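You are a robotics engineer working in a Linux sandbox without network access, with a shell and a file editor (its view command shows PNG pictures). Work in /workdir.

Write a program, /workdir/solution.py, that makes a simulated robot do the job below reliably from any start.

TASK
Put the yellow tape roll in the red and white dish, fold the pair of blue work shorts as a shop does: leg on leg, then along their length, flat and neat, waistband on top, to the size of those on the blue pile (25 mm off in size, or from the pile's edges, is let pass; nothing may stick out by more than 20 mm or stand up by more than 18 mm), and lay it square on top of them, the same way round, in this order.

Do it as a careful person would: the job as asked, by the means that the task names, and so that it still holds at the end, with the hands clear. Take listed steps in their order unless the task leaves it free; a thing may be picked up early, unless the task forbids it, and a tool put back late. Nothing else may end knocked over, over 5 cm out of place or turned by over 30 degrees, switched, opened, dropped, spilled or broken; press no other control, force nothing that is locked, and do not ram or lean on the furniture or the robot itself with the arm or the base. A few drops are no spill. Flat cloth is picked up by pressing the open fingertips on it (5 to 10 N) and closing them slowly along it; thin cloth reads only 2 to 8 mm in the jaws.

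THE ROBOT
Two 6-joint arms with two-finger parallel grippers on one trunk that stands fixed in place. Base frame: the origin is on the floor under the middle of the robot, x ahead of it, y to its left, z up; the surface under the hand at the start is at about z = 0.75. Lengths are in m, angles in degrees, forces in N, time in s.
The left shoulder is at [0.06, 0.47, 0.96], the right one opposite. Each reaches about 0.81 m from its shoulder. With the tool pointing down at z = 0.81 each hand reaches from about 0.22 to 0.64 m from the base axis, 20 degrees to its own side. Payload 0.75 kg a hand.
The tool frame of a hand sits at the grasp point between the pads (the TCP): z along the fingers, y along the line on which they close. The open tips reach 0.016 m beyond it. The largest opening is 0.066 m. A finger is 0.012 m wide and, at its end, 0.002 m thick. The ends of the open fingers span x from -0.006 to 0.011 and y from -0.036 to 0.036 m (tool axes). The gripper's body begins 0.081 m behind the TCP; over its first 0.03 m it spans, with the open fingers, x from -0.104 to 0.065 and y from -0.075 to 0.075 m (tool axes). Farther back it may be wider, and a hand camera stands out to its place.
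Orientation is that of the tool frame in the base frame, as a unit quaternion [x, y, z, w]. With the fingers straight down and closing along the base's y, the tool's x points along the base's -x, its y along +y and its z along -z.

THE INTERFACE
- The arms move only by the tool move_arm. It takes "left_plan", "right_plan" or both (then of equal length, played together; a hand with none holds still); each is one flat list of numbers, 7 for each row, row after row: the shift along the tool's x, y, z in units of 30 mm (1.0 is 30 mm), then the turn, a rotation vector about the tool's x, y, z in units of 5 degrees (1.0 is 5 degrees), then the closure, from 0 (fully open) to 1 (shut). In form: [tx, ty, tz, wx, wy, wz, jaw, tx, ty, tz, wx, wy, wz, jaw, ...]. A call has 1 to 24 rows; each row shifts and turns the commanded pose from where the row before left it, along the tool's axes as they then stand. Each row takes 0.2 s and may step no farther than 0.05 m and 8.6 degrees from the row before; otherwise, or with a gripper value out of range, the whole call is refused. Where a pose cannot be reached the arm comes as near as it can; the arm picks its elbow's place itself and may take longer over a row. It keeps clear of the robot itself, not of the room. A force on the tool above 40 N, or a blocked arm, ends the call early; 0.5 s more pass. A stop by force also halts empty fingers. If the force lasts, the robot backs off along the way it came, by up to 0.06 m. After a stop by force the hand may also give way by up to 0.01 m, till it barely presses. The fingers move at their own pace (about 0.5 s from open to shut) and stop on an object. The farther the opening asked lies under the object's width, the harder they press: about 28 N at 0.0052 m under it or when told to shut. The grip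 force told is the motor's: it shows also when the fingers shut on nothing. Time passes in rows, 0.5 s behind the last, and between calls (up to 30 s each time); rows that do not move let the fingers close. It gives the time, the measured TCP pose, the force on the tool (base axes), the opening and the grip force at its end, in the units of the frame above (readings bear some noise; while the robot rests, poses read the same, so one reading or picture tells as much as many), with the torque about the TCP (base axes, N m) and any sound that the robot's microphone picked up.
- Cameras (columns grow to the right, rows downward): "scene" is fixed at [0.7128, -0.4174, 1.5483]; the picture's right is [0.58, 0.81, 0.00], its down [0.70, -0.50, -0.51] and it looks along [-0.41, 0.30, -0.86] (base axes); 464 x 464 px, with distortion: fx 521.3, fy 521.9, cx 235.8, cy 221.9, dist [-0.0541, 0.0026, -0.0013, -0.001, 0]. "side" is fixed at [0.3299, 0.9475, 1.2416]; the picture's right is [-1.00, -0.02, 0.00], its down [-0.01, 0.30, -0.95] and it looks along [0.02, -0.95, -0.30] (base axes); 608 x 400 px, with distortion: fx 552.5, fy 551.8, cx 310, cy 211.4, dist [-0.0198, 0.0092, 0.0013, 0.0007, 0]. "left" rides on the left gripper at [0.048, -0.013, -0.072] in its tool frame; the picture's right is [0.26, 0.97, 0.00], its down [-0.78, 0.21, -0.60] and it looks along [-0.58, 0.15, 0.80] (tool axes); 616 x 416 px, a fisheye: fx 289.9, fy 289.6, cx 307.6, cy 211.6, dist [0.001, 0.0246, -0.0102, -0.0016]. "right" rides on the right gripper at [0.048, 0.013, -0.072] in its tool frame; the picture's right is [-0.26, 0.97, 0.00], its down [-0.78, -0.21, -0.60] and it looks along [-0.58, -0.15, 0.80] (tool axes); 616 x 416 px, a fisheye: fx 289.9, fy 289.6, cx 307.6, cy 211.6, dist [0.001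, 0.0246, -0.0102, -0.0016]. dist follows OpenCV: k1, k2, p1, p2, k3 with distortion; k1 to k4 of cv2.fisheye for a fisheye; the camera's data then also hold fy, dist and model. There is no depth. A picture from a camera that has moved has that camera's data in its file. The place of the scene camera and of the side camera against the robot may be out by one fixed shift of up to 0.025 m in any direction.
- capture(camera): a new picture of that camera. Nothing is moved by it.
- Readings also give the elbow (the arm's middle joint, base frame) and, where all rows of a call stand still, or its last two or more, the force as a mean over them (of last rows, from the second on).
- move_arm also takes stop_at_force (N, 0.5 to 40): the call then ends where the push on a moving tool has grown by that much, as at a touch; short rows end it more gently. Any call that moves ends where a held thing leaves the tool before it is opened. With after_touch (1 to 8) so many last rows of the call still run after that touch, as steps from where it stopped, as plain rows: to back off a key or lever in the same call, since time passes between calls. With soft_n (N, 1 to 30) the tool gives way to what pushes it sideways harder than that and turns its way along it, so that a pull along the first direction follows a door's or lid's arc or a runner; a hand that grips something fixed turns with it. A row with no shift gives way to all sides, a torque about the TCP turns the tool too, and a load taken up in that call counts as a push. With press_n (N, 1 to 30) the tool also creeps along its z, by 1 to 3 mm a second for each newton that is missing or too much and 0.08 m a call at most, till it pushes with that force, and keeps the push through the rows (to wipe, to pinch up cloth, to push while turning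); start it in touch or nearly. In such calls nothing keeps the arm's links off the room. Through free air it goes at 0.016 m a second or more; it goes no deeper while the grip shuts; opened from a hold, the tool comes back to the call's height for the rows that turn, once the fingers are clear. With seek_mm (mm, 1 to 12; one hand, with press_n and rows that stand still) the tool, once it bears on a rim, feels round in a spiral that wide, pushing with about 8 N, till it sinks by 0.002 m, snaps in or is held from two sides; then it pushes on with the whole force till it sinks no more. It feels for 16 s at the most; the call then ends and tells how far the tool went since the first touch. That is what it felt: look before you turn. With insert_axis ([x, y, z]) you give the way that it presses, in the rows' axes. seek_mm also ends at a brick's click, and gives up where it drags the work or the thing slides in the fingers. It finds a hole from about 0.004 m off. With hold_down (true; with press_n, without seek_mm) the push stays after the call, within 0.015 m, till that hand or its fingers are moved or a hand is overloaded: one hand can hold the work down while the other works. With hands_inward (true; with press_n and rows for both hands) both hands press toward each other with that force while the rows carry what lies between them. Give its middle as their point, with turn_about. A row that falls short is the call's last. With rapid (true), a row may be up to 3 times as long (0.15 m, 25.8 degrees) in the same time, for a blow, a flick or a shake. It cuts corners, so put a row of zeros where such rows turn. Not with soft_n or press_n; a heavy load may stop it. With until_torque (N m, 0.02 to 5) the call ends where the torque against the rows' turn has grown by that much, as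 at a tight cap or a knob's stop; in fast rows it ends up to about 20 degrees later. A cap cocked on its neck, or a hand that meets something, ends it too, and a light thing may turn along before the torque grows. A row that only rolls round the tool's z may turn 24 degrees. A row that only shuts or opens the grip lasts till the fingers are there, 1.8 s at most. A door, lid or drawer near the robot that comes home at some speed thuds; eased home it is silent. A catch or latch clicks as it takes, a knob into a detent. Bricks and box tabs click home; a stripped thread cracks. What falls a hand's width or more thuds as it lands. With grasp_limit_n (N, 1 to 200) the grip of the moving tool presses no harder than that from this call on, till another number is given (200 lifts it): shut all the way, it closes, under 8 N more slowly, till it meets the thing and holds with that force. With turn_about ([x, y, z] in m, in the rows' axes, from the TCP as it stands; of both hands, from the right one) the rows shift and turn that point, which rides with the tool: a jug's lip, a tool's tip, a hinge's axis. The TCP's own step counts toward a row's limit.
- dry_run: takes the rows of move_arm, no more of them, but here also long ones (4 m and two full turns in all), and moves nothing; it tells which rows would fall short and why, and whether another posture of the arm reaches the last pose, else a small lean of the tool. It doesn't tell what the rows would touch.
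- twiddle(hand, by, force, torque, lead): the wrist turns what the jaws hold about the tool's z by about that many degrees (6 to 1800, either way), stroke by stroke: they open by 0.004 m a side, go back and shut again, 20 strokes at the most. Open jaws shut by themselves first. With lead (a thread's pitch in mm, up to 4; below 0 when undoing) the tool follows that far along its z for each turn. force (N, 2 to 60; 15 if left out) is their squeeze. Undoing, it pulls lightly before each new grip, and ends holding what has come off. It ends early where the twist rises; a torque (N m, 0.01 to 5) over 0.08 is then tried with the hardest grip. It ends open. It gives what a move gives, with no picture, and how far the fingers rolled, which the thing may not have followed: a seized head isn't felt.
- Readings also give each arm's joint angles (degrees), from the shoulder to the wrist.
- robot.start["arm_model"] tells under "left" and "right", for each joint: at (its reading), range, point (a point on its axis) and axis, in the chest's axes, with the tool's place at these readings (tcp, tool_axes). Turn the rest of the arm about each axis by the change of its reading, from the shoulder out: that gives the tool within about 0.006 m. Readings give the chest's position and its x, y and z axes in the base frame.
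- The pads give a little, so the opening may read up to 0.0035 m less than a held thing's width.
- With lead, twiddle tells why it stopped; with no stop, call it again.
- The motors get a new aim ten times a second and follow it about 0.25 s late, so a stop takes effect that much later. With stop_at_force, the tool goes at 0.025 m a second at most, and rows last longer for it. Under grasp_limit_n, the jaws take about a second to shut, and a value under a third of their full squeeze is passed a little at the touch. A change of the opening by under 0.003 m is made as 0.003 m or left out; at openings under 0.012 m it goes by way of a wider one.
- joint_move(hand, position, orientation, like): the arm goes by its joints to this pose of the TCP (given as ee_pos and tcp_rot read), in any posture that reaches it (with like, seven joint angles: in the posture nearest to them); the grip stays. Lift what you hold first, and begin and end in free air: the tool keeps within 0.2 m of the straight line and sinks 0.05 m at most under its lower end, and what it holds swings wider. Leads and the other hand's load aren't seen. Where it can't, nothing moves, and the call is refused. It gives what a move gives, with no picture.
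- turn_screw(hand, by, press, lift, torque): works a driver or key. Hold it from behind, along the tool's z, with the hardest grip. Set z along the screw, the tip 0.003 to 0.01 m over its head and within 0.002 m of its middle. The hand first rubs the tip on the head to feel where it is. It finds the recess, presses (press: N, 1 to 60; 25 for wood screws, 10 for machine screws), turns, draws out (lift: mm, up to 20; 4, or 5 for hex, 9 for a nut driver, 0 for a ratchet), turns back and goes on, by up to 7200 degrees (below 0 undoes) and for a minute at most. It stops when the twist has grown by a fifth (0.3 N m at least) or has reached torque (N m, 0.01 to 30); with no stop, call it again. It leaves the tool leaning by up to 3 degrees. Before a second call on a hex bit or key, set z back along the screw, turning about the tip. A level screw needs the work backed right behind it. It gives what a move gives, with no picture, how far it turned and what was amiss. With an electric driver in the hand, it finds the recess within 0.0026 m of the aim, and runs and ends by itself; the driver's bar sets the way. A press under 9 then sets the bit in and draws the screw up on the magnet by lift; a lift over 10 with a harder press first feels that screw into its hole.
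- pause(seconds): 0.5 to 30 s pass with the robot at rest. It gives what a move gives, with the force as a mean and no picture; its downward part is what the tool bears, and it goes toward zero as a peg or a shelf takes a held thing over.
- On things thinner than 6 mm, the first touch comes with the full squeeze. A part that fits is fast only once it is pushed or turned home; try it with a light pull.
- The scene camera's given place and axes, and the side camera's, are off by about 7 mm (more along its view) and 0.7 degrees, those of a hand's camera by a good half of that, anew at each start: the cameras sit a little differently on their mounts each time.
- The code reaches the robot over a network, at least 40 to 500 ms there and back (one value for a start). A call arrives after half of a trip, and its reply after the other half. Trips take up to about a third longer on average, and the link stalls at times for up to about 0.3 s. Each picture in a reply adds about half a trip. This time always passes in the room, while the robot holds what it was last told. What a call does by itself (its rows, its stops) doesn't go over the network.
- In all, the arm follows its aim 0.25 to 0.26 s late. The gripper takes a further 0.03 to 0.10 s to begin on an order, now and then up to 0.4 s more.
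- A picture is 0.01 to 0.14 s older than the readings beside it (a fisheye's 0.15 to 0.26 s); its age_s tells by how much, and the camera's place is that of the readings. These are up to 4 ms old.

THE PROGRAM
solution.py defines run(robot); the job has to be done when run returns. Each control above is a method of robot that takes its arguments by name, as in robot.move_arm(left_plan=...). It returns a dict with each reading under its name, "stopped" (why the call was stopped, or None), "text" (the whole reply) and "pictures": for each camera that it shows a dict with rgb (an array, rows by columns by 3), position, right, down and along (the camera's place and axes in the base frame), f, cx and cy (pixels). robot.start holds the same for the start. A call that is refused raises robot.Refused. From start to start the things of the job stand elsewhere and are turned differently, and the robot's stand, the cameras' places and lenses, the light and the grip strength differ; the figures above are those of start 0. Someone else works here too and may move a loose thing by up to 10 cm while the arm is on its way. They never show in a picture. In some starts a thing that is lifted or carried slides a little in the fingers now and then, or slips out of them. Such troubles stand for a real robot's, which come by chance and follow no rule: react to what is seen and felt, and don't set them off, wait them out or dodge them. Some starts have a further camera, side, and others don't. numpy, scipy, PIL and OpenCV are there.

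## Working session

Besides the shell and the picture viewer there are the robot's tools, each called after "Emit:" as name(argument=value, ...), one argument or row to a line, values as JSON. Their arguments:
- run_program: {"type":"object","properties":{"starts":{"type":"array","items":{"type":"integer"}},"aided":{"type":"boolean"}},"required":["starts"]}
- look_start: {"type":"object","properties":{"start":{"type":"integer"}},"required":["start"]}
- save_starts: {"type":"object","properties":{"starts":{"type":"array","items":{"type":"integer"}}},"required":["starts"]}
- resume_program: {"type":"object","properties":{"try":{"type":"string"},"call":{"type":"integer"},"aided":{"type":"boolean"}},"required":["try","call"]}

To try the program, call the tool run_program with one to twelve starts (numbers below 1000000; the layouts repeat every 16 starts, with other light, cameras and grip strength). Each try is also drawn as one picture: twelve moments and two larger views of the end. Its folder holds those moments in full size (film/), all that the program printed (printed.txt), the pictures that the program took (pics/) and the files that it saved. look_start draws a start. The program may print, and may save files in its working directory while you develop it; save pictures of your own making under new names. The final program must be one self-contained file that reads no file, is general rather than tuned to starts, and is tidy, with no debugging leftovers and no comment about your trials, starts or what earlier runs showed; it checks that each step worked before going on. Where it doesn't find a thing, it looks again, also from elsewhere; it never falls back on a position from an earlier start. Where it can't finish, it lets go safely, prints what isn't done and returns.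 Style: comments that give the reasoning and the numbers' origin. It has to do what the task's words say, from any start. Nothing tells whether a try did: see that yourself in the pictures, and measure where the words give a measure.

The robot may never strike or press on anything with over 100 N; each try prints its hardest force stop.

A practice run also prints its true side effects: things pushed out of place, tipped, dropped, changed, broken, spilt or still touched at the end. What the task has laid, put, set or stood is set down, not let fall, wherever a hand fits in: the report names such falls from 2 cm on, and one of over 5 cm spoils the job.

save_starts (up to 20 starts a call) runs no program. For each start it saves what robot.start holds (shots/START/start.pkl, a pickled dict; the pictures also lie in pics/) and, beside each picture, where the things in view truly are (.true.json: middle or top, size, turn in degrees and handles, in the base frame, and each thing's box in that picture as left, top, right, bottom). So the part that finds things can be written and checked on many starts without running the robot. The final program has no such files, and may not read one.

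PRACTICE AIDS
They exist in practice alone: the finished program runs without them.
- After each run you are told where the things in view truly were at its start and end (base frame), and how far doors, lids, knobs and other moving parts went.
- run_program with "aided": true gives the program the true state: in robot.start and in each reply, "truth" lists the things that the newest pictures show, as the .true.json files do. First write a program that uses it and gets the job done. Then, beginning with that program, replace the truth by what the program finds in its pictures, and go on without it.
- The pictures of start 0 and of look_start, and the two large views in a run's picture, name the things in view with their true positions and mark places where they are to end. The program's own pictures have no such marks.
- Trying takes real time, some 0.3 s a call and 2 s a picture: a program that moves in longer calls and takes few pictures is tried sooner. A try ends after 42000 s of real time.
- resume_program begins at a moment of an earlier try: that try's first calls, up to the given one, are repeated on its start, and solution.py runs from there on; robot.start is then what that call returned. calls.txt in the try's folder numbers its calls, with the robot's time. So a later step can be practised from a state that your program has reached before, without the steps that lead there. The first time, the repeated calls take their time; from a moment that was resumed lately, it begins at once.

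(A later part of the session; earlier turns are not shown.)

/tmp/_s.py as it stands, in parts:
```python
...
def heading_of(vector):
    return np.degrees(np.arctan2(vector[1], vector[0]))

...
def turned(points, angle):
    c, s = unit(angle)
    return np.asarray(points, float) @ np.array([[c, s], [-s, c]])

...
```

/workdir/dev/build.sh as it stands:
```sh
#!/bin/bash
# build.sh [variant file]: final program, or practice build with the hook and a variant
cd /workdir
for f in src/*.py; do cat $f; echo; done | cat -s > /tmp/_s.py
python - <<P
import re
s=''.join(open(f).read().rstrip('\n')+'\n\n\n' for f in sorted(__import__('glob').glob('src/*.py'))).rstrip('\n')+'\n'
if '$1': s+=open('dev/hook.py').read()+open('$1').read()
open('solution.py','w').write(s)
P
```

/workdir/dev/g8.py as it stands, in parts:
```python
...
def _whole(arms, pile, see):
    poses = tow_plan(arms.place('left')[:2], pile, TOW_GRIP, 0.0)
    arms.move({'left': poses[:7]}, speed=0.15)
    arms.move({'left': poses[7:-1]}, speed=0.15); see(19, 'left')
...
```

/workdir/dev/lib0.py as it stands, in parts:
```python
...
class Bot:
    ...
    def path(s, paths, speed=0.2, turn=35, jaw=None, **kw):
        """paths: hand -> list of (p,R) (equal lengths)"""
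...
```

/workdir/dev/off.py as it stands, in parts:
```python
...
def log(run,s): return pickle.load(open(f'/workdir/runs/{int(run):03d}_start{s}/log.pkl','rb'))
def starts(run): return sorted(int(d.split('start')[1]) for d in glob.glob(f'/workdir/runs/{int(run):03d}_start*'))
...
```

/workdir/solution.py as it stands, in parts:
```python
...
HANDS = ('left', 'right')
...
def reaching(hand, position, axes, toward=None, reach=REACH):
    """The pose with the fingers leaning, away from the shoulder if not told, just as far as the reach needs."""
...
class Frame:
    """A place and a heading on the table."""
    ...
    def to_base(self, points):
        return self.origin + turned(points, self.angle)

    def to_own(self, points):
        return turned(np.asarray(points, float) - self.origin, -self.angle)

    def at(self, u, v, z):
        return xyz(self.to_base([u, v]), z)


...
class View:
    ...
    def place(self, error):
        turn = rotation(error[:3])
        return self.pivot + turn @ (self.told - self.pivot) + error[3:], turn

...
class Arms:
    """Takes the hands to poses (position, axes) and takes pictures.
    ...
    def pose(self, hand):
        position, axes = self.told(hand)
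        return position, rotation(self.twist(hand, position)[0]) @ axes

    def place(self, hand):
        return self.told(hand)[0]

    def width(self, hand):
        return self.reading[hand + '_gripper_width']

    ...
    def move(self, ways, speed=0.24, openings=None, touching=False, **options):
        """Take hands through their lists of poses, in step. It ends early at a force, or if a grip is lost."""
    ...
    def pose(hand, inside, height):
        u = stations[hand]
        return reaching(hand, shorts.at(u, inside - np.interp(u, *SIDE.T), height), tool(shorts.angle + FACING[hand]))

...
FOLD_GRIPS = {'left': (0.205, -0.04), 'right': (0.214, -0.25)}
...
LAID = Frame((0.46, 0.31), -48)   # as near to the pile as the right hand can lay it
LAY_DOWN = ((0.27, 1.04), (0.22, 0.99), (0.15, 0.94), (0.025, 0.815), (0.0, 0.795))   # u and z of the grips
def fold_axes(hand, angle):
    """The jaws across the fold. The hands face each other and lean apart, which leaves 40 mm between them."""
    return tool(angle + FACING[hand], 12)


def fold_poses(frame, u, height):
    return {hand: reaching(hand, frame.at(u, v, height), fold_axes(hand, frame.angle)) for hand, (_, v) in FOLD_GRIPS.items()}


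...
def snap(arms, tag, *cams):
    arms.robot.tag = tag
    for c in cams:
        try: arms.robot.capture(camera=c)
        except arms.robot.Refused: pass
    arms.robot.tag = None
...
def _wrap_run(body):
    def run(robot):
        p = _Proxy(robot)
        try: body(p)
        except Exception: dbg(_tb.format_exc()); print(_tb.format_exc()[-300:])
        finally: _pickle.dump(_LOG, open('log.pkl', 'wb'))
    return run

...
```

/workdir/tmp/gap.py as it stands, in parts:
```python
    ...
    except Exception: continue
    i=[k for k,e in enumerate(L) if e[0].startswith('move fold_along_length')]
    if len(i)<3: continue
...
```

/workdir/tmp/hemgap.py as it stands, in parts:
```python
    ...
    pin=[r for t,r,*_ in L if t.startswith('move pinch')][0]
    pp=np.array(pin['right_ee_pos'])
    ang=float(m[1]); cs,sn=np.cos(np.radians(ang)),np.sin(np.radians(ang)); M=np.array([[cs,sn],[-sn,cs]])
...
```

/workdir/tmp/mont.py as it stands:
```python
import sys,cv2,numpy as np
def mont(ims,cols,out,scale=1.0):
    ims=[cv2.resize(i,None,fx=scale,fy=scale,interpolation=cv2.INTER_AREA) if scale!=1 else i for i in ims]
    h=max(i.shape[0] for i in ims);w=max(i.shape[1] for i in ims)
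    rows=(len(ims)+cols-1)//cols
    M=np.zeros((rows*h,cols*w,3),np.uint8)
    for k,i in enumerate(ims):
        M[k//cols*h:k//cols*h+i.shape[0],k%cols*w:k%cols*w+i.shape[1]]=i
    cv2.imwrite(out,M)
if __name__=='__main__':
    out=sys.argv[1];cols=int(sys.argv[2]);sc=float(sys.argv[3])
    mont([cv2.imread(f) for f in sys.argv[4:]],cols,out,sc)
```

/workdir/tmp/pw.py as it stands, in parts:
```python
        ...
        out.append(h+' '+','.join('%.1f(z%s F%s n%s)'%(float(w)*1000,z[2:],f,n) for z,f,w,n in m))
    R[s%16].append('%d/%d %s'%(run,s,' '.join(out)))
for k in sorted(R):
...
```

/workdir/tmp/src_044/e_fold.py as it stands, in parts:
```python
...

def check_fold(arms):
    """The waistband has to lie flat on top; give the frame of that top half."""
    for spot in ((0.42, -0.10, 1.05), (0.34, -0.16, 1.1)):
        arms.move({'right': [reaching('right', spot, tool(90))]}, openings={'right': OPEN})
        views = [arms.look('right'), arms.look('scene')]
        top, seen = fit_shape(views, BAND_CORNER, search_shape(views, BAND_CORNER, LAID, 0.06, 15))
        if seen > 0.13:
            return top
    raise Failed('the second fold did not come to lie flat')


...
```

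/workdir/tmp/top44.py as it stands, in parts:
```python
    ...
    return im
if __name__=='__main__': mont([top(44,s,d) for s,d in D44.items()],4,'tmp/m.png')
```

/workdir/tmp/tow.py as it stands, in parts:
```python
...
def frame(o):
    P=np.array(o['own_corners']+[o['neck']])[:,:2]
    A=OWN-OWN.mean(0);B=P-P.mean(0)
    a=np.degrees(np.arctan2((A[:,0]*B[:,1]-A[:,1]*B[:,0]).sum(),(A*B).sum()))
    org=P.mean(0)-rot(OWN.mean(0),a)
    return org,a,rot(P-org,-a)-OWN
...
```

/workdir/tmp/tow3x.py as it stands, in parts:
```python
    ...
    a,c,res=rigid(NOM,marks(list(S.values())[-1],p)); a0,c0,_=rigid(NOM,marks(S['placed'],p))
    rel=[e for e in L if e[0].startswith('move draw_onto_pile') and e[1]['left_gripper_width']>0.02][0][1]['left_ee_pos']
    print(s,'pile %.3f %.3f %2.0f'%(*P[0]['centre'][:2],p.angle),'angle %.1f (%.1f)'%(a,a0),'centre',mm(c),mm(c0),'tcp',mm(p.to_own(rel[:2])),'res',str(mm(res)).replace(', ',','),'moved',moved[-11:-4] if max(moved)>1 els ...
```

```bash
cd /workdir; cat > dev/g9.py <<'E'

def _body(robot):
    robot.start = dict(robot.start, pictures={})
    arms = Arms(robot); arms.strength = 26
    strip = Frame((0.1345, -0.0666), 51.1)
    for h, p, t in (('left', (0.3684, 0.2035, 1.0454), (-0.0015, -0.0227, -0.0126)), ('right', (0.3461, -0.1947, 1.0572), (-0.0801, -0.079, 0.0472))):
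        arms.twists[h] = [(np.array(p), np.array(t), np.radians([0.7] * 3))]
        arms.opening[h] = 0.0; arms.lead[h] = 1.0
    def see(tag, *cams):
        print(tag, 'w', [round(1000 * arms.width(h), 1) for h in HANDS], 'g', [round(arms.reading[h + '_grip_force']) for h in HANDS], 'gap %.0f' % (1000 * np.linalg.norm(arms.place('left') - arms.place('right'))),
              'z', [round(arms.place(h)[2], 3) for h in HANDS], 'lean', [round(np.degrees(np.arccos(-arms.pose(h)[1][2, 2]))) for h in HANDS])
        snap(arms, tag, *cams)
    print('uv', [np.round(1000 * strip.to_own(arms.place(h)[:2])) for h in HANDS])
    VARIANT(arms, strip, see)
def _steps(arms, strip, see):
    see('lifted', 'left', 'right', 'scene')
    lifted, hung = strip.to_base((0.29, 0)), LAID.to_base((LAY_DOWN[0][0], 0))
    arms.move({hand: [pose] for hand, pose in fold_poses(strip, 0.245, 0.92).items()}, speed=0.18); see('920', 'right', 'scene')
    for share in np.linspace(0, 1, 5):
        stage = fold_poses(Frame(lifted + share * (hung - lifted), strip.angle + share * (LAID.angle - strip.angle)), 0, 1.04)
        arms.move({hand: [stage[hand]] for hand in HANDS}, speed=0.18); see('s%.2f' % share, *(('scene',) if share in (0, 1) else ()))
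VARIANT = _steps
run = _wrap_run(_body)
E
dev/build.sh dev/g9.py; python3 -c "import ast;ast.parse(open('solution.py').read())"
```

```text
(no output)
```

Emit:
resume_program(
  try="044_start180",
  call=95,
  aided=true,
)

```text
start 180: the program ran to its end; ended at 160 s after 13 calls; force stops 0; side effects: work shorts is still touched; picture: runs/045_start180/film.png
truly, at the start (base frame, m): yellow tape roll middle [0.529, -0.353, 0.759], turned -111.0 degrees; pocket dish top [0.298, -0.395, 0.758], turned -80.0 degrees; pair of blue work shorts middle [0.461, 0.02, 0.753], its own corners (two of the hem, then the upper outer ends) [[0.223, 0.337, 0.756], [0.223, -0.297, 0.756], [0.703, -0.178, 0.757], [0.702, 0.214, 0.761]], the middle of its top edge [0.703, 0.02, 0.752], 100% lying open; red and white dish middle [0.298, -0.395, 0.767], turned -80.0 degrees
truly, at the end (base frame, m): yellow tape roll middle [0.292, -0.394, 0.767], turned -105.0 degrees; pocket dish top [0.298, -0.395, 0.758], turned -80.0 degrees; pair of blue work shorts middle [0.548, 0.011, 0.92], its own corners (two of the hem, then the upper outer ends) [[0.397, -0.054, 0.856], [0.409, -0.085, 0.826], [0.532, -0.023, 0.762], [0.544, -0.044, 0.779]], the middle of its top edge [0.686, 0.072, 0.79], 9% lying open
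uv [array([200., -27.]), array([ 212., -230.])]
lifted w [6.8, 9.2] g [17, 17] gap 204 z [np.float64(0.799), np.float64(0.803)] lean [14, 9]
920 w [6.8, 9.1] g [18, 16] gap 208 z [np.float64(0.916), np.float64(0.916)] lean [12, 18]
s0.00 w [6.8, 7.7] g [17, 14] gap 212 z [np.float64(1.04), np.float64(1.042)] lean [12, 41]
s0.25 w [6.6, 7.2] g [17, 18] gap 212 z [np.float64(1.044), np.float64(1.04)] lean [14, 27]
s0.50 w [6.5, 7.0] g [17, 16] gap 208 z [np.float64(1.041), np.float64(1.04)] lean [19, 16]
s0.75 w [6.4, 6.6] g [16, 20] gap 210 z [np.float64(1.039), np.float64(1.044)] lean [32, 13]
s1.00 w [6.4, 6.5] g [17, 19] gap 211 z [np.float64(1.039), np.float64(1.045)] lean [46, 19]
```

```bash
cd /workdir; cp tmp/solution_044.py solution.py; ls runs/045*/pics/*.png
```

```text
runs/045_start180/pics/119_left.png
runs/045_start180/pics/120_right.png
runs/045_start180/pics/121_scene.png
runs/045_start180/pics/123_right.png
runs/045_start180/pics/124_scene.png
runs/045_start180/pics/126_scene.png
runs/045_start180/pics/131_scene.png
```

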